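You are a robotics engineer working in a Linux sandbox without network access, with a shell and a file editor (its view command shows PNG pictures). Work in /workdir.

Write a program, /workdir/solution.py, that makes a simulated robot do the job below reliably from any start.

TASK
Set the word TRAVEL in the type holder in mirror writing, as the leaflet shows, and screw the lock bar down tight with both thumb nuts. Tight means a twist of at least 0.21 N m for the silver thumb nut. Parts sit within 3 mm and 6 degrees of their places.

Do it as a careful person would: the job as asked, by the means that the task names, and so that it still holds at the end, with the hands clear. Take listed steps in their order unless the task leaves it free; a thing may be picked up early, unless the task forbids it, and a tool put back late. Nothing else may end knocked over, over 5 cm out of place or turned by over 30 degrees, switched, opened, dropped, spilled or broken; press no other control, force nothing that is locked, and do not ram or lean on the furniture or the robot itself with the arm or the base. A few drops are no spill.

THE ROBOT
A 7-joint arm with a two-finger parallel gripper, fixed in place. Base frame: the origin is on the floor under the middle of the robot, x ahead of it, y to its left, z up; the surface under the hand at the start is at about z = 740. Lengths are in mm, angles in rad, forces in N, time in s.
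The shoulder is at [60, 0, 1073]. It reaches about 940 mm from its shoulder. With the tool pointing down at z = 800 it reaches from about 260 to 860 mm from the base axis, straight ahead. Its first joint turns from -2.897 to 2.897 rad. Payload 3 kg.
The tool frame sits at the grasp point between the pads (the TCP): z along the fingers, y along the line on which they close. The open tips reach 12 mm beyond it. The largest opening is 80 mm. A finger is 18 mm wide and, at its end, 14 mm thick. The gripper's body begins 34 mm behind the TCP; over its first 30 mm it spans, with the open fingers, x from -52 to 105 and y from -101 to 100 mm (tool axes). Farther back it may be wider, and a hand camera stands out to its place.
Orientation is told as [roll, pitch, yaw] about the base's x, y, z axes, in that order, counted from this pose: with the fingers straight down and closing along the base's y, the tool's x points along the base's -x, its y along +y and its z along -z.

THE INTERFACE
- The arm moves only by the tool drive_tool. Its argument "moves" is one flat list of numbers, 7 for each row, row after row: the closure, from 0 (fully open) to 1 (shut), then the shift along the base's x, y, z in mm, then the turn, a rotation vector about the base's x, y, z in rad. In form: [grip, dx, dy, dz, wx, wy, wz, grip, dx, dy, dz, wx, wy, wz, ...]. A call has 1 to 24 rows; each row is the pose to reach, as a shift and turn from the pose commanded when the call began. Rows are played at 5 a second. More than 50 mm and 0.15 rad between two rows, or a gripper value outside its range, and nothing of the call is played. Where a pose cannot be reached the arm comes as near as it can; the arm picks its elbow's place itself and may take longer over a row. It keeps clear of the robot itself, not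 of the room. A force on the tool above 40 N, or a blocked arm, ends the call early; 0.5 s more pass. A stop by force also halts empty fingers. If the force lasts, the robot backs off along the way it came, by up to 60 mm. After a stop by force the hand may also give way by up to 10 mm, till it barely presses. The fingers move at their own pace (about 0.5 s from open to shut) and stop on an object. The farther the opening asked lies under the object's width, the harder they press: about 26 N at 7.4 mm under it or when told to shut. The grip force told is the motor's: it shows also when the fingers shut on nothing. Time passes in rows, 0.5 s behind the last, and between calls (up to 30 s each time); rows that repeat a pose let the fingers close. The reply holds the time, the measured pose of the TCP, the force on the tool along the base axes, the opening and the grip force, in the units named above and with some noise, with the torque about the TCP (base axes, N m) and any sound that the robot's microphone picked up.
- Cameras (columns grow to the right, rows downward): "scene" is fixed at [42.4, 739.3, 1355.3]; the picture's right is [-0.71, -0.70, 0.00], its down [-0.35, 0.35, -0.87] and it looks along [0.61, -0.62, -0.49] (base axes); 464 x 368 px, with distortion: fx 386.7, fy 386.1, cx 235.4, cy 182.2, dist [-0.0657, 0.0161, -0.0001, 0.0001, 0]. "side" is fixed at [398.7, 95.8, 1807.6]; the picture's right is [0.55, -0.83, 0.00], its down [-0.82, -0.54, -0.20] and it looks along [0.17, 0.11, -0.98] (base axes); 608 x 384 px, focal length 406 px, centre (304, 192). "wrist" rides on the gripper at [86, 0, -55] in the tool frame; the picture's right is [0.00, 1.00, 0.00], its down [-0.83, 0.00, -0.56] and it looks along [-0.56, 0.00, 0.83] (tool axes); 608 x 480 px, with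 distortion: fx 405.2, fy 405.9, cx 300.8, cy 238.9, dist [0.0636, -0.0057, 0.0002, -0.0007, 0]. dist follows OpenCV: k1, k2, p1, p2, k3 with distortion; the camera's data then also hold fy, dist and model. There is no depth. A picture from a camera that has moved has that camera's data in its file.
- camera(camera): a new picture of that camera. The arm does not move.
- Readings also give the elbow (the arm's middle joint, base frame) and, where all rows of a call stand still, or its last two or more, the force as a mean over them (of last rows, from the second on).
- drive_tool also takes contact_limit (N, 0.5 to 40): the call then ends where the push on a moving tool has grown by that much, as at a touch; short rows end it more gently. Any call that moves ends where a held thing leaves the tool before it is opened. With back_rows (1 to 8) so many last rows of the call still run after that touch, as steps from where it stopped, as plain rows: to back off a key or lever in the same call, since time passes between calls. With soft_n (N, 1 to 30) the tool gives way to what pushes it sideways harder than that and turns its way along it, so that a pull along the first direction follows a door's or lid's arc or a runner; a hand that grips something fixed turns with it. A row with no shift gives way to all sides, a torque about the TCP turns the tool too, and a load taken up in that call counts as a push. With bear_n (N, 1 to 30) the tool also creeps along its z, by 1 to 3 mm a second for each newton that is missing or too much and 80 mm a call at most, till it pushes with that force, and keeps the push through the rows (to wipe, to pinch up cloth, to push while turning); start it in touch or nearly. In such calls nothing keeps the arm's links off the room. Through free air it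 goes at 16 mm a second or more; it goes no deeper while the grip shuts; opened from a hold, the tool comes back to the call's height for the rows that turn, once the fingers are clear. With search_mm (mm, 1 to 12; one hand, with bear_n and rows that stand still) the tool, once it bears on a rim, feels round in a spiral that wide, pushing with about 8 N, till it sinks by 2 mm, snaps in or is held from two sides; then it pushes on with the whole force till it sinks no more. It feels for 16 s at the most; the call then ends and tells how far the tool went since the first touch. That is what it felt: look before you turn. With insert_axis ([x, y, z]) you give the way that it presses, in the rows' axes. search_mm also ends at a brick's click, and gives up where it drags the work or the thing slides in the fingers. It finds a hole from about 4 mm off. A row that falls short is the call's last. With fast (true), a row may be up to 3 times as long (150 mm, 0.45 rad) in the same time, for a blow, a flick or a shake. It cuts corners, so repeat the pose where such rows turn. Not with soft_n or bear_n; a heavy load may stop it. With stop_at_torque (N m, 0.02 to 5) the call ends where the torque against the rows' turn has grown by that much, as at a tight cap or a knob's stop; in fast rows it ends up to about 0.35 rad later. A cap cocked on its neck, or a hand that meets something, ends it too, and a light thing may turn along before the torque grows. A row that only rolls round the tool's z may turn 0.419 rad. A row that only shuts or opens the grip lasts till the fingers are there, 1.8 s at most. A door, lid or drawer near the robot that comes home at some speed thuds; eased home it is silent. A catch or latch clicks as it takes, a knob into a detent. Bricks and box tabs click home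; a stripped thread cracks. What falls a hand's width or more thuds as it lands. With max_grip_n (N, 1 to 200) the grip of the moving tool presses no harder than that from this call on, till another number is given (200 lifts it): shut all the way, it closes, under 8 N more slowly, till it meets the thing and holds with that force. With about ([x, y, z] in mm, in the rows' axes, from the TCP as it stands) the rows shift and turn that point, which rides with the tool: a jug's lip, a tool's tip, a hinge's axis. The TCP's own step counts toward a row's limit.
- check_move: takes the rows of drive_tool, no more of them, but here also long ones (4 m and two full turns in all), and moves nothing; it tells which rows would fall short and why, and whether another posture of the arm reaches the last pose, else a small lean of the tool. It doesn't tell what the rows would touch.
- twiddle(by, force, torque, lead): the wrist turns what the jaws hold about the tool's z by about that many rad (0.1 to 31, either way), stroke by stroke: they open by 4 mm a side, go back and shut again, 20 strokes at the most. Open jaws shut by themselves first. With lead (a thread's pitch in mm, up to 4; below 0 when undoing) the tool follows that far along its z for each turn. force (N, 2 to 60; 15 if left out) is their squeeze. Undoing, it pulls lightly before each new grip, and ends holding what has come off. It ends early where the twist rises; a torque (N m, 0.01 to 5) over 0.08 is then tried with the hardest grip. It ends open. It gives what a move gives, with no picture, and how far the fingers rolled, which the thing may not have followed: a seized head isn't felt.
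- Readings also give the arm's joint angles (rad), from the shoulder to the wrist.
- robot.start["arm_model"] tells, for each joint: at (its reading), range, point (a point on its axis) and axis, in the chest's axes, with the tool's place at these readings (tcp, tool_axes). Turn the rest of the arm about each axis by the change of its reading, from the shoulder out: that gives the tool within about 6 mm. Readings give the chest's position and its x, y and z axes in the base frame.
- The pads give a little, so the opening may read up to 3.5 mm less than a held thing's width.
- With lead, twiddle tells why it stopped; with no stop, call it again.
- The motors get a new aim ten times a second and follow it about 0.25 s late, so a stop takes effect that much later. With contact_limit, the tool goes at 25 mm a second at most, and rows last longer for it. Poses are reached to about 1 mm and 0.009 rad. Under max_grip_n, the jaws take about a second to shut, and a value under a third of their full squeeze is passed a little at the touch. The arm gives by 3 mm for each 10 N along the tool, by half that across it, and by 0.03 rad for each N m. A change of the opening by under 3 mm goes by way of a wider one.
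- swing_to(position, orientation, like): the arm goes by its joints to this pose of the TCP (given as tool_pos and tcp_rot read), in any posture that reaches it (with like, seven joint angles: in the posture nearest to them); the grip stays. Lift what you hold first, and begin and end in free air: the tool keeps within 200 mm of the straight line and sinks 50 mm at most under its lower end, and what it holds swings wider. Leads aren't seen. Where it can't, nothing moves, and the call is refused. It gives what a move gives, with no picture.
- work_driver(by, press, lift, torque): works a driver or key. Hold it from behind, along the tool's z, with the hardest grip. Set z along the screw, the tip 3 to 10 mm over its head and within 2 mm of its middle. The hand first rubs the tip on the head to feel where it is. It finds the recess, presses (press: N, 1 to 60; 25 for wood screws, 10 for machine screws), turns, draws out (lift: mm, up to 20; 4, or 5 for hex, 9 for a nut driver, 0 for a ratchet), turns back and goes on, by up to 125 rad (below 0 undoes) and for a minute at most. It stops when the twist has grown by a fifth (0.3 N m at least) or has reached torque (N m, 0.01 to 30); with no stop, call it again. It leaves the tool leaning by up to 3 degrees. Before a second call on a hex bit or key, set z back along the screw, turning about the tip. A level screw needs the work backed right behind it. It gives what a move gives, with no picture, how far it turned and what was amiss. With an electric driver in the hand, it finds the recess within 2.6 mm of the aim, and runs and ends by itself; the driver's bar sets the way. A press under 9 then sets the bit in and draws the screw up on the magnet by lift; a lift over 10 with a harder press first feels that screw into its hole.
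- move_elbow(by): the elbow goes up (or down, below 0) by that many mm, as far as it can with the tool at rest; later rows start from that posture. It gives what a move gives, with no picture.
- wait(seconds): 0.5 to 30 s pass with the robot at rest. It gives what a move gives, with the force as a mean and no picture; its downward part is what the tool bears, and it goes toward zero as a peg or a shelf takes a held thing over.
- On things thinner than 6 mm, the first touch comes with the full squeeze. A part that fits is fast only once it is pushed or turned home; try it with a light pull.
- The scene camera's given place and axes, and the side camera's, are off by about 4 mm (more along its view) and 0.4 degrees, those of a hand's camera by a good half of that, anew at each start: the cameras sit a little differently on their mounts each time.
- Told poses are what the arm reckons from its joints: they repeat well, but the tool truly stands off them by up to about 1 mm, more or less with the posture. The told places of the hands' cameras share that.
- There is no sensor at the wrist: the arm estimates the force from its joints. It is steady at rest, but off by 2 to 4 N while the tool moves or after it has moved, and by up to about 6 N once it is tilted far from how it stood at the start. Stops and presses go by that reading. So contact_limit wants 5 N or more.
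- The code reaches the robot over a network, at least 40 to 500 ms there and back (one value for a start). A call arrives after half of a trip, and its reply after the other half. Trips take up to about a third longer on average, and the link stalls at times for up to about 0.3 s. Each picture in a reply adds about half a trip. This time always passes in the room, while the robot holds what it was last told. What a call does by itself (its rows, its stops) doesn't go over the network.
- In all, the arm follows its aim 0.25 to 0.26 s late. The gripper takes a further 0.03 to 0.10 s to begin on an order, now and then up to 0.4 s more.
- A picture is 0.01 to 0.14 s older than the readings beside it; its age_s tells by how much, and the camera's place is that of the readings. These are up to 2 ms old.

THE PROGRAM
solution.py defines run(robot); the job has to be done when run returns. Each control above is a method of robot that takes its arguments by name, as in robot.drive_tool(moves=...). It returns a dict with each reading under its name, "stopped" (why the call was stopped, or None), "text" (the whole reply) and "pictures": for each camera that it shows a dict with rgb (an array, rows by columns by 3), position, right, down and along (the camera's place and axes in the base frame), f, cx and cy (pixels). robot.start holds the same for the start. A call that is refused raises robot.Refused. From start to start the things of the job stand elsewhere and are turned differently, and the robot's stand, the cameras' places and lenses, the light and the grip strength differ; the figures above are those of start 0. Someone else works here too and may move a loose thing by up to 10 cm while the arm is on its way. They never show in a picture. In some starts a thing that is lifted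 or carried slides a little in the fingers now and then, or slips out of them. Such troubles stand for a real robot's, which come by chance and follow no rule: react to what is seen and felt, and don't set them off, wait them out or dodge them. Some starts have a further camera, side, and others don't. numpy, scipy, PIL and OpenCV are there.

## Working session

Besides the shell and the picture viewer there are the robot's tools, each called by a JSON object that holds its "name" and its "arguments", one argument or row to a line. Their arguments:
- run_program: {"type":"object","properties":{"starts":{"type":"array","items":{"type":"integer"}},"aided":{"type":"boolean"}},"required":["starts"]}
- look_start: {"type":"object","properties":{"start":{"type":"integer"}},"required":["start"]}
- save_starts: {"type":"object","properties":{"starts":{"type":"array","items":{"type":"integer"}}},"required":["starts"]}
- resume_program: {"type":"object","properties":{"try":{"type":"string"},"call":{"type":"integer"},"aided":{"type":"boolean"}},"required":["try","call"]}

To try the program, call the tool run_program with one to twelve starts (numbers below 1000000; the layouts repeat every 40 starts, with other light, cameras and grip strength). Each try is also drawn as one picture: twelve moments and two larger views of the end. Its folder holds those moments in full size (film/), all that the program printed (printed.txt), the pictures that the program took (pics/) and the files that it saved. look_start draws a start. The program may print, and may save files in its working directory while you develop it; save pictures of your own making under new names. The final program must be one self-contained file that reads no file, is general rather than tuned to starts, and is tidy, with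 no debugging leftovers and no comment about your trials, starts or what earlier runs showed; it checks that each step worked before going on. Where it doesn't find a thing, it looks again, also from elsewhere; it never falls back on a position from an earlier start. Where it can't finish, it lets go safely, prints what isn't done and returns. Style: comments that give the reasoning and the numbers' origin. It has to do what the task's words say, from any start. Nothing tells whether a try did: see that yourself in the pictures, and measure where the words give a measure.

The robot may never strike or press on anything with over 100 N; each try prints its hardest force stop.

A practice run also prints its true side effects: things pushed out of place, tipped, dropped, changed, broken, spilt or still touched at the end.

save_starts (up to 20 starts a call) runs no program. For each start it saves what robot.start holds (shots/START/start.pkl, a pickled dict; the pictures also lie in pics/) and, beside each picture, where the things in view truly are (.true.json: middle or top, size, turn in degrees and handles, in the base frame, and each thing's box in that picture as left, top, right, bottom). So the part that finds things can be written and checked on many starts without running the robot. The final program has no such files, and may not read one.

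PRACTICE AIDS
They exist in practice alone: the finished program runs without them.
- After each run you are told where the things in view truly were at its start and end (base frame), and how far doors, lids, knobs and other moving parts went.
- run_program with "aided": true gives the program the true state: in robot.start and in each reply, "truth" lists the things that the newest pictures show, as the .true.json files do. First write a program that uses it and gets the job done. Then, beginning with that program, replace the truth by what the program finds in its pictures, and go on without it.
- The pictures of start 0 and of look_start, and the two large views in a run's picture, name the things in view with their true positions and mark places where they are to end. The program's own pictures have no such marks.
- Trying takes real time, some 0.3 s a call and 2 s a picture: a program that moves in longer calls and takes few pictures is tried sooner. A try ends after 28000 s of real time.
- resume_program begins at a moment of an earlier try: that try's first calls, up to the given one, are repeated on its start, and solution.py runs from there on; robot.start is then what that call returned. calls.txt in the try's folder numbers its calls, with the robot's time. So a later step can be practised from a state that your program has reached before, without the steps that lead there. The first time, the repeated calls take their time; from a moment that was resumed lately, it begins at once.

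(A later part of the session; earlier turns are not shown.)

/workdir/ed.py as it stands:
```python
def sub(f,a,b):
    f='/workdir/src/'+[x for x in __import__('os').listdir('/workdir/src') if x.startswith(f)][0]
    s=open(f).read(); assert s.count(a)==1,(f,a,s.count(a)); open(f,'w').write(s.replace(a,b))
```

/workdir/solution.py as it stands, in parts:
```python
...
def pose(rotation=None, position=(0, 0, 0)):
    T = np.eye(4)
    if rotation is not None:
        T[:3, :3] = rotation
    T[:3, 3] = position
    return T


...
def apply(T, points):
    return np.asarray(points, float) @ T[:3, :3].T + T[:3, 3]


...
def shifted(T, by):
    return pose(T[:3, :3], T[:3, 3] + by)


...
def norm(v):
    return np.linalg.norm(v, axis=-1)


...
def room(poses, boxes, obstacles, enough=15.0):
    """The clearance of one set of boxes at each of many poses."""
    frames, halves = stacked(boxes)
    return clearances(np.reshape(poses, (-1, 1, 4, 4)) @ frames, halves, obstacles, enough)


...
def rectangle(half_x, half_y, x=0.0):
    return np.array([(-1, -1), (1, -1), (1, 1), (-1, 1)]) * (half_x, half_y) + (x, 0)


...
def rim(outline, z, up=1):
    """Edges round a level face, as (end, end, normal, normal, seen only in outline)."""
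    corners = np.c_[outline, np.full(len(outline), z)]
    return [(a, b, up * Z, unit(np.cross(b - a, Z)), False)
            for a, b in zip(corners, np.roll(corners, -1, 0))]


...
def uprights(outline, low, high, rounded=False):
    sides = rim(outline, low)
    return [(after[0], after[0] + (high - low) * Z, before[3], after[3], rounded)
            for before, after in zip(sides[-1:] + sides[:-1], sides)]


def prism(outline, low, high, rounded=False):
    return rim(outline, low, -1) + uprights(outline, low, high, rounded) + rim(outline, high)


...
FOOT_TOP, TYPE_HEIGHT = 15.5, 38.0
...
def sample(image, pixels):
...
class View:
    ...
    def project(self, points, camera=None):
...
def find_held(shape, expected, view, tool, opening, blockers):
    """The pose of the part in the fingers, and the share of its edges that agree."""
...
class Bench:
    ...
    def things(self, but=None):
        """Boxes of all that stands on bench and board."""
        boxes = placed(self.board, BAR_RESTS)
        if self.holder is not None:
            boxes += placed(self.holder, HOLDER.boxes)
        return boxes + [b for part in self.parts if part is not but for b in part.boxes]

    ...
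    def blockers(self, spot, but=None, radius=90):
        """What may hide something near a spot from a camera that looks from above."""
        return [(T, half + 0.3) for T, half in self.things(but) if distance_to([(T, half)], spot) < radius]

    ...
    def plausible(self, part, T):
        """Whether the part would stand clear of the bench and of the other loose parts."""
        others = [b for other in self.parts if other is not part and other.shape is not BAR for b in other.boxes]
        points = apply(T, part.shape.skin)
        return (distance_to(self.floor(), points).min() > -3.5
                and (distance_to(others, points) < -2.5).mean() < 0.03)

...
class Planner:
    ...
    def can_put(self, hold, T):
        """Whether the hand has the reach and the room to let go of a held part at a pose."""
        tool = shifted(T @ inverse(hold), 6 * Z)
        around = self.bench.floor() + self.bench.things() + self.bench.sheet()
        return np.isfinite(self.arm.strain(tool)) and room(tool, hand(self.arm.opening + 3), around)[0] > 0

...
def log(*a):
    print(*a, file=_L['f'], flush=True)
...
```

```bash
cd /workdir && cat build.sh; grep -n "log(" src/[a-m]_*.py | cut -c1-140; awk 'length>120 && !/^ *log\(/{print FILENAME": "FNR": "$0}' src/[a-m]_*.py
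```

```text
#!/bin/bash
cd /workdir
cat src/[a-m]_*.py > solution.py
for x in "$@"; do cat src/t_$x.py >> solution.py; done
python3 -c "import solution" && wc -l solution.py
src/d_vision.py:38:        r, g, b = np.moveaxis(np.log(self.rgb + 4), 2, 0)
src/e_find.py:39:    for image, z, pattern, window in ((-np.log(view.grey + 10), HOLDER_TOP, pockets, np.s_[21:, 40:-40]),
src/e_find.py:238:    shade = np.log(view.grey + 10)
src/e_find.py:273:    odd = (abs(np.log((view.grey + 10) / (around + 10.0))) > 0.2) & (abs(view.redness) < 0.1) & ~known
src/f_bench.py:280:        log("holder", offset(self.holder, T), round(agreement, 2))
src/f_bench.py:296:        log(" in_place", part, offset(part.T, T), round(agreement, 2), read_letter(T, [view], blockers)[::2] if part.shap
src/j_job.py:54:        log("push", start[:3, 3], end[:3, 3])
src/j_job.py:72:        log("hold", drift(part.shape, arm.T @ self.hold, T, arm.T[:3, :3]), round(agreement, 2), "opening", arm.opening)
src/j_job.py:126:            log(" off", offset(at(entry + 2), arm.T))
src/j_job.py:128:            log(" down", offset(at(0), arm.T))
src/j_job.py:131:                log(" search", offset(at(0), arm.T))
src/j_job.py:134:                    log(" on", offset(at(0), arm.T))
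src/j_job.py:151:        log("  stroke", widths, arm.grip, arm.T[:3, 3])
src/k_job.py:51:                log("mishap:", trouble)
src/c_parts.py: 28:     prism(rectangle(10, 10), 0, FOOT_TOP) + uprights(rectangle(9, 8), 17, TYPE_HEIGHT) + rim(rectangle(9, 8), TYPE_HEIGHT),
src/e_find.py: 274:     _, _, stats, centres = cv2.connectedComponentsWithStats(cv2.morphologyEx(odd.astype(np.uint8), cv2.MORPH_OPEN, np.ones((5, 5))))
src/e_find.py: 289:     still, slid, pitched = (np.array([mm, 3, mm, 0.005, rad, 0.005]) for mm, rad in ((0.25, 0.002), (2, 0.002), (3, 0.1)))
src/f_bench.py: 205:         glare = np.mean([sample(view.glare.astype(np.float32), view.project(apply(T, part.shape.skin))) for view in views])
src/f_bench.py: 382:                     guesses.append((misfit, self.board @ pose(axes, (xs[0] + column * step, ys[0] + row * step, height))))
src/g_arm.py: 81:         """Go to a pose's height and roll, but only half way across: joint friction makes small corrections overshoot."""
src/h_plan.py: 97:         return sum(3 * (norm((tools - failed)[..., :3, 3]) < 15) * (abs(tools - failed)[..., :3, :3].max((-1, -2)) < 0.2)
src/j_job.py: 71:         T, agreement = find_held(part.shape, arm.T @ self.hold, view, arm.T, arm.opening, self.bench.blockers(arm.T[:3, 3]))
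src/j_job.py: 93:             if self.planner.can_put(self.hold, rest) and room(shifted(rest, 5 * Z), part.shape.boxes, self.bench.things()) > 3:
```

```bash
cd /workdir && cat src/d_vision.py src/e_find.py
```

```text
# ---------------------------------------------------------------- pictures

def sample(image, pixels):
    flat = np.ascontiguousarray(pixels, np.float32).reshape(-1, 2)
    count = len(flat)
    # OpenCV takes at most 32767 rows or columns, so the points are laid out in rows of 1024.
    rows = np.pad(flat, ((0, 1024 - count % 1024), (0, 0))).reshape(-1, 1024, 2)
    values = cv2.remap(image, rows, None, cv2.INTER_LINEAR, borderMode=cv2.BORDER_REPLICATE)
    return values.reshape((-1,) + image.shape[2:])[:count].reshape(pixels.shape[:-1] + image.shape[2:])


def ramp(value, low, high):
    return np.clip((value - low) / (high - low), 0, 1)


def told_pose(picture):
    axes = np.array([picture["right"], picture["down"], picture["along"]]).T
    return pose(Rotation.from_matrix(axes).as_matrix(), picture["position"])


class View:
    """A picture with its camera, its colour maps and the fingers that stand in it."""

    def __init__(self, picture, correction=np.eye(4), fingers=()):
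        self.told = told_pose(picture)
        self.camera = self.told @ correction
        self.fingers = list(fingers)
        self.focal = np.array([picture["f"], picture.get("fy", picture["f"])])
        self.centre = np.array([picture["cx"], picture["cy"]])
        self.lens = np.array(picture.get("dist", np.zeros(5)), float)
        self.rgb = cv2.GaussianBlur(np.asarray(picture["rgb"], np.float32), (0, 0), 0.7)
        self.size = np.array(self.rgb.shape[1::-1])
        self.grey = self.rgb.mean(2)
        # Log ratios of the channels hardly change in the hand's shadow. Board and bench are
        # equally yellow and fill most of a picture, so the median gives the colour cast.
        r, g, b = np.moveaxis(np.log(self.rgb + 4), 2, 0)
        cast = np.clip(np.median((r + g) / 2 - b), -0.25, 0.3)
        # Grey things and the board, which is 0.26 less red, give two peaks; the grey one is set to zero.
        greys, some = np.arange(-0.18, 0.14, 0.005), (r - g)[::6, ::6].reshape(-1, 1)
        votes = ramp(-abs(abs(some - greys + 0.13) - 0.13), -0.05, 0).sum(0)
        self.redness = (r - g - greys[votes.argmax()]).astype(np.float32)
        # Brass reads 1.0 to 1.6 on this scale, wood and the types' faces up to 0.5.
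        self.brass = ramp(np.minimum(r, g) - b - cast, 0.45, 0.75).astype(np.float32)
        self.glare = self.rgb[..., :2].min(2) > 240

    @property
    def eye(self):
        return self.camera[:3, 3]

    def project(self, points, camera=None):
        seen = local(self.camera if camera is None else camera, points)
        x, y = np.moveaxis(seen[..., :2] / np.maximum(seen[..., 2:], 1), -1, 0)
        k1, k2, p1, p2, k3 = self.lens
        r2 = np.minimum(x * x + y * y, 1.5)  # the lens model folds back far outside the picture
        bend = 1 + r2 * (k1 + r2 * (k2 + r2 * k3))
        bent = np.stack([x * bend + 2 * p1 * x * y + p2 * (r2 + 2 * x * x),
                         y * bend + 2 * p2 * x * y + p1 * (r2 + 2 * y * y)], -1)
        return np.where(seen[..., 2:] > 1, bent * self.focal + self.centre, -1e3).clip(-1e4, 1e4)

    def rays(self, pixels):
        flat = (np.reshape(pixels, (-1, 1, 2)) - self.centre) / self.focal
        straight = cv2.undistortPoints(flat, np.eye(3), self.lens)[:, 0]
        return unit(np.c_[straight, np.ones(len(straight))]) @ self.camera[:3, :3].T

    def on_level(self, pixels, z):
        rays = self.rays(pixels)
        return self.eye + rays * ((z - self.eye[2]) / np.minimum(rays[:, 2:], -1e-3))

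    def scale(self, point):
        """Pixels per mm at a point."""
        return self.focal[0] / max(local(self.camera, point)[2], 1)

    def shows(self, points, blockers=(), margin=4):
        pixels = self.project(points)
        inside = ((pixels > margin) & (pixels < self.size - 1 - margin)).all(-1)
        return inside & ~hidden(self.fingers + list(blockers), points, self.eye)


def match_edges(shape, T, view, blockers, reach):
    """Pair a shape's visible edge points with the nearest strong colour step across them.

    Gives the points, the pixels found, the edges' normals in the picture and weights from 0 to 1.
    """
    eye = local(T, view.eye)
    sight = unit(eye - shape.points)
    first, second = (sight * shape.first).sum(1) > 0.03, (sight * shape.second).sum(1) > 0.03
    keep = np.where(shape.rounded, first ^ second, first | second)
    keep &= ~hidden(placed(np.eye(4), shape.opaque, -0.05), shape.points, eye)
    keep &= view.shows(apply(T, shape.points), blockers)
    # A rounded-off edge shows where the line of sight grazes it or, between two seen faces, at its middle.
    corner, graze = shape.first + shape.second, unit(np.cross(shape.tangents, sight))
    out = np.where((first & second)[:, None], unit(corner), graze * np.sign((graze * corner).sum(1, keepdims=True)))
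    points = (shape.points + shape.fillet * (out - corner))[keep]
    pixels = view.project(apply(T, points))
    along = unit(view.project(apply(T, points + 0.5 * shape.tangents[keep])) - pixels)
    normals = along[:, ::-1] * (1, -1)

    steps = np.arange(-reach - 1, reach + 1.1, 0.5)
    line = pixels[:, None] + steps[:, None] * normals[:, None]
    colours = sum(sample(view.rgb, line + k * along[:, None]) for k in (-1.5, 0, 1.5)) / 3
    slope = colours[:, 2:] - colours[:, :-2]
    # A change of hue counts threefold: shadows and the board's grid only change the brightness.
    strength = norm(3 * slope - 2 * slope.mean(2, keepdims=True))
    left, middle, right = strength[:, :-2], strength[:, 1:-1], strength[:, 2:]
    peak = (middle >= left) & (middle > right)
    where = steps[2:-2] + peak * 0.25 * (right - left) / np.maximum(2 * middle - left - right, 1e-6)
    contrast = middle / (colours[:, 2:-2].mean(2) + 40)
    merit = peak * np.sqrt(np.minimum(contrast, 0.4)) * np.exp(-(where / reach) ** 2)
    best = np.arange(len(points)), merit.argmax(1)
    weights = peak[best] * ramp(contrast[best], 0.03, 0.12)
    return points, pixels + where[best][:, None] * normals, normals, weights


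def misses(match, T, view, camera=None):
    points, found, normals, _ = match
    return ((view.project(apply(T, points), camera) - found) * normals).sum(1)


def robust_step(errors, weights, priors, count, spread):
    """Gauss-Newton on pixel errors, with Cauchy weights against wrong pairs."""
    step = np.zeros(count)
    for _ in range(2):
        both = np.r_[errors(step), priors(step)]
        slopes = np.array([np.r_[errors(step + d), priors(step + d)] - both
                           for d in 1e-4 * np.eye(count)]).T / 1e-4
        trust = np.ones(len(both))
        trust[:len(weights)] = weights / (1 + (both[:len(weights)] / spread) ** 2)
        step -= np.linalg.solve(slopes.T * trust @ slopes, slopes.T * trust @ both)
    return step


def drift(shape, A, B, axes=np.eye(3)):
    """How a shape's middle shifts and how it turns from pose A to pose B, in the given axes."""
    shift = apply(B, shape.middle) - apply(A, shape.middle)
    return np.r_[shift @ axes, turn_vector(B[:3, :3] @ A[:3, :3].T) @ axes]


FREE = np.array([20, 20, 20, 0.5, 0.5, 0.5])
LEVEL = np.array([20, 20, 0.3, 0.001, 0.001, 0.5])  # resting flat at a known height


def fit(shape, T, views, blockers=(), slack=FREE, prior=None, axes=np.eye(3), reaches=(6, 4, 2.5, 1.5)):
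    """Pull a pose onto the edges in the views. Gives it with the share of edges that agree.

    slack tells how far the pose may shift along and turn about the axes, away from the prior.
    """
    prior = T if prior is None else prior

    def strayed(step):
        return drift(shape, prior, nudged(T, step), axes) / slack

    for reach in reaches:
        pairs = [(match_edges(shape, T, view, blockers, reach), view) for view in views]
        weights = np.concatenate([match[3] for match, _ in pairs])
        if len(weights) < 12:
            return T, 0.0

        def errors(step):
            moved = nudged(T, step)
            return np.concatenate([misses(match, moved, view) for match, view in pairs])

        T = nudged(T, robust_step(errors, weights, strayed, 6, reach / 3))
    play = shape.play * max(view.scale(apply(T, shape.middle)) for view in views)
    return T, float(np.mean(weights * ramp(play - abs(errors(np.zeros(6))), -1.6, -0.4)))


# ---------------------------------------------------------------- finding things

def find_board(views, z):
    """The green board's pose from a top view of its level, or None."""
    step = 4.0
    xs, ys = np.arange(-300, 1200, step), np.arange(-1100, 1100, step)
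    points = grid(xs, ys, z)
    green = np.zeros(points.shape[:2], bool)
    for view in views:
        green |= view.shows(points) & (abs(sample(view.redness, view.project(points)) + 0.26) < 0.11)
    # Bridge the grid lines, drop specks, and bridge the parts that stand on the board.
    mask = green.astype(np.uint8)
    for operation, size in ((cv2.MORPH_CLOSE, 3), (cv2.MORPH_OPEN, 5), (cv2.MORPH_CLOSE, 19)):
        mask = cv2.morphologyEx(mask, operation, np.ones((size, size)))
    for contour in cv2.findContours(mask, cv2.RETR_EXTERNAL, cv2.CHAIN_APPROX_SIMPLE)[0]:
        (column, row), size, angle = cv2.minAreaRect(contour)
        if abs(np.sort(size)[::-1] * step - 2 * BOARD_HALF).max() < 60:
            middle = np.array([xs[0] + column * step, ys[0] + row * step, z])
            axes = turn((angle + 90 * (size[0] < size[1])) * DEG * Z)
            return pose(axes if axes[:, 1] @ middle > 0 else axes @ turn(np.pi * Z), middle)
    return None


def fit_lengthwise(shape, near, views, blockers=(), slack=FREE, span=POCKET_PITCH / 2):
    """The long edges of holder and bar agree with any shift along them, so the fit starts from many."""
    fits = [fit(shape, near @ pose(None, x * X), views, blockers, slack, reaches=(9, 6, 4, 4, 2.5, 1.5))
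            for x in 4 * np.arange(-(span // 4), span // 4 + 1)]
    return max(fits, key=lambda f: f[1] - 0.04 * apart(near, f[0])[0] / span)


def find_holder(view, near, span, shape=HOLDER):
    """The holder within span of a pose, found by its row of dark pockets or its red stripe, or None."""
    x, y = np.meshgrid(np.arange(-130.0, 131), np.arange(-40.0, 20))
    pockets = (abs(x % POCKET_PITCH - POCKET_PITCH / 2) < 10.4) & (abs(x) < 3 * POCKET_PITCH) & (abs(y) < 10.4)
    stripe = (abs(x) < 118) & (abs(y + 29) < 4.5)
    guesses = [near]
    for image, z, pattern, window in ((-np.log(view.grey + 10), HOLDER_TOP, pockets, np.s_[21:, 40:-40]),
                                      (ramp(view.redness, 0.3, 0.9), POCKET_FLOOR, stripe, np.s_[:19, :])):
        template = cv2.GaussianBlur(pattern.astype(np.float32), (0, 0), 1)[window]
        patch = grid(*[np.arange(v[window].min() - span, v[window].max() + span + 1) for v in (x, y)], z)
        found = []
        for angle in np.arange(-span, span + 1, 5) * 0.3 * DEG:
            frame = near @ pose(turn(angle * Z))
            scores = cv2.matchTemplate(sample(image, view.project(apply(frame, patch))), template, cv2.TM_CCOEFF)
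            found += [(scores[row, column], frame @ pose(None, (column - span, row - span, 0)))
                      for row, column in enumerate(scores.argmax(1))]
        for _ in range(3):  # the bar's rails look much like the stripe
            guesses.append(max(found, key=lambda f: f[0])[1])
            found = [f for f in found if abs(local(guesses[-1], f[1][:3, 3])[1]) > 8]
    T, agreement = max((fit_lengthwise(shape, guess, [view]) for guess in guesses), key=lambda f: f[1])
    if agreement < 0.75:
        return None
    # The red stripe marks the front.
    front, back = sample(view.redness, view.project(apply(T, grid(range(-60, 61, 10), (-29, 29), POCKET_FLOOR))))
    return T @ pose(turn(np.pi * Z)) if back.mean() > front.mean() + 0.3 else T


def calibrate(views, holders):
    """The hand camera's error on its mount, and the holder's pose, from views from several sides.

    Only the right correction puts the holder in the same place in all of them. Each view
    gets a little play of its own for the arm's error in that posture.
    """
    matches = [match_edges(HOLDER, T, view, (), 1.5) for view, T in zip(views, holders)]
    weights = np.concatenate([match[3] / (1 + (misses(match, T, view) / 0.7) ** 2)
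                              for match, view, T in zip(matches, views, holders)])
    level = levelled(holders[0])
    slack = np.r_[3, 3, 6, [0.006] * 3, 20, 20, 20, 0.002, 0.002, 0.1, ([0.3] * 3 + [0.002] * 3) * len(views)]

    def errors(step):
        holder = nudged(level, step[6:12])
        return np.concatenate([misses(match, holder, view, nudged(view.told, step[:6] + own))
                               for match, view, own in zip(matches, views, step[12:].reshape(-1, 6))])

    step = robust_step(errors, weights, lambda step: step / slack, len(slack), np.inf)
    return nudged(np.eye(4), step[:6]), nudged(level, step[6:12] * (1, 1, 1, 0, 0, 1))


def find_leaflet(views, board):
    """The leaflet's frame, or None: first the line of its foot, then the rules between its panels."""
    ridges = []
    for view in views:
        around = cv2.morphologyEx(view.grey, cv2.MORPH_CLOSE, np.ones((9, 9)))
        ridges.append(np.minimum(1 - view.grey / np.maximum(around, 1), 0.2).astype(np.float32))

    def darkness(points):
        seen = np.array([view.shows(points) for view in views])
        values = np.array([sample(ridge, view.project(points)) for view, ridge in zip(views, ridges)])
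        return (values * seen).sum(0) / np.maximum(seen.sum(0), 1)

    frames = [board @ pose(turn(angle * Z), (0, y, -BOARD_THICKNESS)) @ LEAFLET_LEAN
              for y in np.arange(150, 215, 1.5) for angle in np.arange(-6, 6.1, 0.4) * DEG]
    foot = grid(range(-280, 281, 10), (2, 11), 0).reshape(-1, 3)  # the sheet's edge and the lowest rule
    frame = frames[darkness(np.array([apply(T, foot) for T in frames])).mean(1).argmax()]
    xs = np.arange(-450.0, 451)
    rules = np.median(darkness(apply(frame, grid(xs, range(14, 42, 3), 0))), 0)
    rules = np.lib.stride_tricks.sliding_window_view(np.pad(rules, 2), 5).max(1)
    edge = darkness(apply(frame, grid(xs, (1, 2, 3), 0))).max(0)
    shifts = np.arange(-240, 241)
    ruled = np.array([np.interp(s + LEAFLET_COLUMN * np.arange(-2, 3), xs, rules).mean() for s in shifts])
    edged = np.array([edge[abs(xs - s) < LEAFLET_HALF].mean() for s in shifts])
    best = (ruled + edged).argmax()
    return frame @ pose(None, (shifts[best], 0, 0)) if min(ruled[best], edged[best]) > 0.05 else None


def silhouette(view, boxes, grow=0.0):
    mask = np.zeros(view.grey.shape, np.uint8)
    corners = np.array(list(itertools.product((-1, 1), repeat=3)))
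    for middle, half in boxes:
        # Long boxes are drawn in pieces, since their ends may lie behind the camera.
        pieces = int(np.ceil(half[0] / 20))
        for x in (2 * np.arange(pieces) + 1 - pieces) * half[0] / pieces:
            points = apply(middle, corners * (half / (pieces, 1, 1) + grow) + x * X)
            if local(view.camera, points)[:, 2].min() > 10:
                cv2.fillConvexPoly(mask, cv2.convexHull(view.project(points).round().astype(np.int32)), 1)
    return mask > 0


def type_facets():
    """Patches of a type's surface: middles, normals times areas, and 1 for brass or below 0 for the face."""
    middles, areas, signs = [], [], []
    for (middle, half), inner in zip(TYPE.boxes, (1, -1)):
        for axis, side in itertools.product(range(3), (-1, 1)):
            if (axis, side) != (2, inner):
                for spot in itertools.product((-0.75, 0, 0.75), repeat=2):
                    middles.append(apply(middle, np.insert(np.array(spot, float), axis, side) * half))
                    areas.append(np.eye(3)[axis] * side * half.prod() / half[axis])
                    signs.append(-0.4 if (axis, side) == (2, 1) else 1.0)
    return np.array(middles), np.array(areas), np.array(signs)


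FACETS, FACET_AREAS, FACET_SIGNS = type_facets()


def brass_cover(poses, views, maps, blockers=()):
    """For each pose of a type, how much brass it explains (maps run from -1 to 1), and the most it could."""
    axes, origins = poses[:, :3, :3], poses[:, :3, 3]
    points = np.einsum("nij,kj->nki", axes, FACETS) + origins[:, None]
    cover, most = 0.0, 1e-9
    for view, image in zip(views, maps):
        sight = unit(np.einsum("nji,nj->ni", axes, view.eye - origins) - TYPE.middle)
        shown = np.maximum(sight @ FACET_AREAS.T, 0) * FACET_SIGNS * ~hidden(blockers, points, view.eye)
        cover += (shown * sample(image, view.project(points))).sum(1)
        most += abs(shown).sum(1)
    return cover, most


def about_middle(shape, T, rotation):
    """T turned about the shape's middle, in its own axes."""
    return T @ pose(rotation, shape.middle - rotation @ shape.middle)


def resting_axes(shape, T, within):
    """T's axes set right to rest flat, if that takes less than an angle. A nut also rests on its head and its rim."""
    if tilt(T) < within:
        return turn(heading(T) * Z)
    if shape is NUT and tilt(T) > np.pi - within:
        return turn(heading(T) * Z) @ turn(np.pi * X)
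    if shape is NUT and abs(tilt(T) - np.pi / 2) < within:
        z = unit(T[:3, 2] * (1, 1, 0))
        return np.c_[np.cross(Z, z), Z, z]
    return None


def rest_height(shape, axes):
    """How high a shape's middle is over the surface that it touches."""
    return -((shape.skin - shape.middle) @ axes[2]).min()


def guess_type(views, maps, spot, levels):
    """Likely poses of a type near a spot, from hill climbing on the brass that they explain."""
    random = np.random.default_rng(0)

    def build(axes, middles):
        poses = np.tile(np.eye(4), (len(axes), 1, 1))
        poses[:, :3, :3], poses[:, :3, 3] = axes, middles - axes @ TYPE.middle
        return poses

    count, kept, tries = 3000, 40, 16
    lean = random.choice(np.array([0, 0, 0, 30, 60, 93, 93, 93, 93, 120, 180]) * DEG, count)
    spin = random.integers(0, 2, count) * 90 * DEG
    axes = Rotation.from_euler("ZYZ", np.c_[random.uniform(0, 2 * np.pi, count), lean, spin]).as_matrix()
    heights = random.choice(levels, count) + 19 * abs(np.cos(lean)) + 9 * np.sin(lean)
    middles = np.c_[spot[:2] + random.normal(0, 8, (count, 2)), heights]
    soft = [cv2.GaussianBlur(image, (0, 0), 1.2 * view.scale(spot)) for view, image in zip(views, maps)]
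    best = np.argsort(-brass_cover(build(axes, middles), views, soft)[0])
    # Upright poses show less brass than lying ones, so they get places of their own in the field.
    best = np.r_[best[lean[best] == 0][:kept // 5], best[lean[best] > 0][:kept - kept // 5]]
    axes, middles, upright = axes[best], middles[best], lean[best] == 0
    for spread in (3, 2, 1.5, 1, 0.7):
        steps = random.normal(0, spread, (kept, tries, 6)) * (1, 1, 0.3, 0.03, 0.03, 0.08)
        steps[:, 0] = 0
        steps[upright, :, 2:5] = 0
        new_axes = Rotation.from_rotvec(steps[..., 3:].reshape(-1, 3)).as_matrix() @ axes.repeat(tries, 0)
        new_middles = (middles[:, None] + steps[..., :3]).reshape(-1, 3)
        scores = brass_cover(build(new_axes, new_middles), views, soft)[0].reshape(kept, tries)
        best = np.arange(kept) * tries + scores.argmax(1)
        axes, middles = new_axes[best], new_middles[best]
    chosen = []
    for k in np.argsort(-scores.max(1)):
        rivals = [j for j in chosen if upright[j] == upright[k]]
        if len(rivals) < (2 if upright[k] else 5) and all(
                norm(middles[k] - middles[j]) > 4 or axes[k, :, 2] @ axes[j, :, 2] < 0.95 for j in rivals):
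            chosen.append(k)
    return list(build(axes[chosen], middles[chosen]))


def read_letter(T, views, blockers=()):
    """A type's letter or None, its pose with y toward the letter's top, and the pixels per mm on its face."""
    face = apply(T, TYPE_HEIGHT * Z)
    ticks = np.arange(-25, 25.1) * GLYPH_STEP / 2
    corners = apply(T, grid((-6, 6), (-6, 6), TYPE_HEIGHT + 0.5))

    def sharpness(view):
        return view.scale(face) * (unit(view.eye - face) @ T[:3, 2]) * view.shows(corners, blockers).all()

    view = max(views, key=sharpness)
    if sharpness(view) < 0.8:
        return None, T, 0.0
    patch = sample(view.grey, view.project(apply(T, grid(ticks, -ticks, TYPE_HEIGHT))))
    scores = []
    for name, glyph in GLYPHS.items():
        template = cv2.GaussianBlur(cv2.resize(glyph, None, fx=2, fy=2), (0, 0), 2.2 / sharpness(view))
        scores += [(cv2.matchTemplate(np.rot90(patch, -quarter).copy(), template, cv2.TM_CCOEFF_NORMED).max(),
                    name, quarter) for quarter in range(4)]
    (second, _, _), (best, name, quarter) = sorted(scores)[-2:]
    # V and an upturned A correlate at 0.95, so the margin is taken on what each leaves unexplained.
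    if best < 0.8 or best - second < min(0.04, 0.5 * (1 - best)):
        return None, T, 0.0
    return name, T @ pose(turn(90 * DEG * quarter * Z)), sharpness(view)


def nut_holes(view, z):
    """Pixels that look like a nut's hole, clearest first: a dark dot with even, bare metal all round."""
    found = []
    shade = np.log(view.grey + 10)
    dots = cv2.morphologyEx(shade, cv2.MORPH_BLACKHAT, np.ones((35, 35)))
    ring = polygon(1, 20)
    for depth in (0.2, 0.5):
        _, _, stats, centres = cv2.connectedComponentsWithStats((dots > depth).astype(np.uint8))
        for pixel, area in zip(centres[1:], stats[1:, cv2.CC_STAT_AREA]):
            if not 6 < area < 1200:
                continue
            scale = view.scale(view.on_level(pixel, z)[0])
            around = pixel + ring * 5.5 * scale
            metal, redness = sample(shade, around), sample(view.redness, around)
            clearness = np.percentile(metal, 10) - sample(shade, pixel) - 2 * metal.std()
            if (6 < area / scale ** 2 < 70 and clearness > 0.15 and -0.2 < np.median(redness) < 0.2
                    and sample(view.brass, around).mean() < 0.1
                    and all(norm(pixel - other) > 5 for _, other in found)):
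                found.append((clearness, pixel))
    return [pixel for _, pixel in sorted(found, key=lambda f: -f[0])]


def guess_nut(view, pixel, levels):
    """Poses of a nut whose hole shows at a pixel: flat or leaning any way, and either way up."""
    poses = []
    leans = [(0, 0)] + [(lean, way) for lean in (22, 47) for way in range(0, 360, 30)]
    for level, (lean, way) in itertools.product(levels, leans):
        axes = turn(way * DEG * Z) @ turn(lean * DEG * Y)
        mouth = view.on_level(pixel, level + NUT_HEIGHT + 2.5 * (lean > 0))[0]
        if axes[:, 2] @ unit(view.eye - mouth) > 0.2 and (lean == 0 or level == min(levels)):
            T = pose(axes, mouth - NUT_HEIGHT * axes[:, 2])
            poses += [T, about_middle(NUT, T, turn(np.pi * X))]
    return poses


def nut_rims(view, known):
    """Pixels of small colourless patches, clearly lighter or darker than all round, outside the known things."""
    around = cv2.medianBlur(view.grey.astype(np.uint8), 71)
    odd = (abs(np.log((view.grey + 10) / (around + 10.0))) > 0.2) & (abs(view.redness) < 0.1) & ~known
    _, _, stats, centres = cv2.connectedComponentsWithStats(cv2.morphologyEx(odd.astype(np.uint8), cv2.MORPH_OPEN, np.ones((5, 5))))
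    return [pixel for pixel, row in zip(centres, stats) if row[cv2.CC_STAT_AREA] > 50 and row[2:4].max() < 90]


def guess_standing_nut(view, pixel, levels):
    """Poses of a nut that stands on its rim at a pixel. Its faces then mirror the bench and hardly show the hole."""
    middles = [view.on_level(pixel, level + 13.5 + above)[0] - above * Z for level in levels for above in (0, 10)]
    return [about_middle(NUT, pose(None, middle - NUT.middle), turn(way * DEG * Z) @ turn(90 * DEG * Y))
            for middle in middles for way in range(0, 360, 30)]


def find_held(shape, expected, view, tool, opening, blockers):
    """The pose of the part in the fingers, and the share of its edges that agree."""
    axes = tool[:3, :3]
    # The pads let a part slide along x and z and pitch; the pair of them may stand 2 mm to one side.
    still, slid, pitched = (np.array([mm, 3, mm, 0.005, rad, 0.005]) for mm, rad in ((0.25, 0.002), (2, 0.002), (3, 0.1)))
    view.fingers = placed(tool, fingers(opening + 5))
    centred, _ = fit(shape, expected, [view], blockers, still, axes=axes, reaches=(9, 6, 4))
    aside = axes[:, 1] * drift(shape, expected, centred, axes)[1]
    # The pads bulge over the edges that they press on, so these are left out.
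    view.fingers = placed(shifted(tool, aside), fingers(opening + 1), 1.0)
    slides = list(itertools.product((0, -4, 4, -8, 8), (0, 3, 6, 9)))
    # One picture tells the pitch poorly, so each further freedom has to explain clearly more.
    stages = [(still, 0.0, [(0, 0, 0)]), (slid, 0.04, [(x, z, 0) for x, z in slides]),
              (pitched, 0.18, [(x, z, pitch * DEG) for x, z in slides for pitch in (0, -10, 10, -22, 22)])]
    fits = []
    for slack, toll, starts in stages:
        for x, z, pitch in starts:
            guess = shifted(nudged(tool, np.array([x, 0, z, 0, pitch, 0])) @ inverse(tool) @ expected, aside)
            T, agreement = fit(shape, guess, [view], blockers, slack, axes=axes, reaches=(8, 5, 2.5, 1.5))
            size = norm(drift(shape, expected, T, axes)[::2] * (1, 1, 25))
            fits.append((agreement - toll - 0.008 * size, T, agreement))
        merit, T, agreement = max(fits, key=lambda f: f[0])
        if merit > 0.8 - 5 * toll:
            break
    return T, agreement
```

```bash
cd /workdir && cat > q.py <<'E'
from ed import sub
sub('c_','''    prism(rectangle(10, 10), 0, FOOT_TOP) + uprights(rectangle(9, 8), 17, TYPE_HEIGHT) + rim(rectangle(9, 8), TYPE_HEIGHT),''',
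'''    prism(rectangle(10, 10), 0, FOOT_TOP)
    + uprights(rectangle(9, 8), 17, TYPE_HEIGHT) + rim(rectangle(9, 8), TYPE_HEIGHT),''')
sub('e_','''    _, _, stats, centres = cv2.connectedComponentsWithStats(cv2.morphologyEx(odd.astype(np.uint8), cv2.MORPH_OPEN, np.ones((5, 5))))
''','''    patches = cv2.morphologyEx(odd.astype(np.uint8), cv2.MORPH_OPEN, np.ones((5, 5)))
    _, _, stats, centres = cv2.connectedComponentsWithStats(patches)
''')
sub('e_','''    still, slid, pitched = (np.array([mm, 3, mm, 0.005, rad, 0.005]) for mm, rad in ((0.25, 0.002), (2, 0.002), (3, 0.1)))
''','''    still, slid, pitched = (np.array([mm, 3, mm, 0.005, rad, 0.005])
                            for mm, rad in ((0.25, 0.002), (2, 0.002), (3, 0.1)))
''')
sub('f_','''        glare = np.mean([sample(view.glare.astype(np.float32), view.project(apply(T, part.shape.skin))) for view in views])
''','''        points = apply(T, part.shape.skin)
        glare = np.mean([sample(view.glare.astype(np.float32), view.project(points)) for view in views])
''')
sub('f_','''                    guesses.append((misfit, self.board @ pose(axes, (xs[0] + column * step, ys[0] + row * step, height))))
''','''                    middle = xs[0] + column * step, ys[0] + row * step, height
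                    guesses.append((misfit, self.board @ pose(axes, middle)))
''')
sub('g_','''"""Go to a pose's height and roll, but only half way across: joint friction makes small corrections overshoot."""''',
'''"""Go to a pose's height and roll, but only half way across: joint friction makes small steps overshoot."""''')
sub('h_','''        return sum(3 * (norm((tools - failed)[..., :3, 3]) < 15) * (abs(tools - failed)[..., :3, :3].max((-1, -2)) < 0.2)
                   for failed in self.failures)
''','''        changes = [abs(tools - failed) for failed in self.failures]
        return sum(3 * (norm(change[..., :3, 3]) < 15) * (change[..., :3, :3].max((-1, -2)) < 0.2)
                   for change in changes)
''')
sub('j_','''        T, agreement = find_held(part.shape, arm.T @ self.hold, view, arm.T, arm.opening, self.bench.blockers(arm.T[:3, 3]))
''','''        blockers = self.bench.blockers(arm.T[:3, 3])
        T, agreement = find_held(part.shape, arm.T @ self.hold, view, arm.T, arm.opening, blockers)
''')
sub('j_','''            if self.planner.can_put(self.hold, rest) and room(shifted(rest, 5 * Z), part.shape.boxes, self.bench.things()) > 3:
''','''            free = room(shifted(rest, 5 * Z), part.shape.boxes, self.bench.things()) > 3
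            if free and self.planner.can_put(self.hold, rest):
''')
E
python q.py
cat > build.sh <<'E'
#!/bin/bash
cd /workdir
if [ $# = 0 ]; then cat src/[a-m]_*.py | grep -v '^ *log(' > solution.py; else cat src/[a-m]_*.py > solution.py; fi
for x in "$@"; do cat src/t_$x.py >> solution.py; done
python3 -c "import solution" && wc -l solution.py
E
./build.sh && awk 'length>120' solution.py; cp solution.py keep_clean_033.py; ./build.sh dev
```

```text
2045 solution.py
2121 solution.py
```

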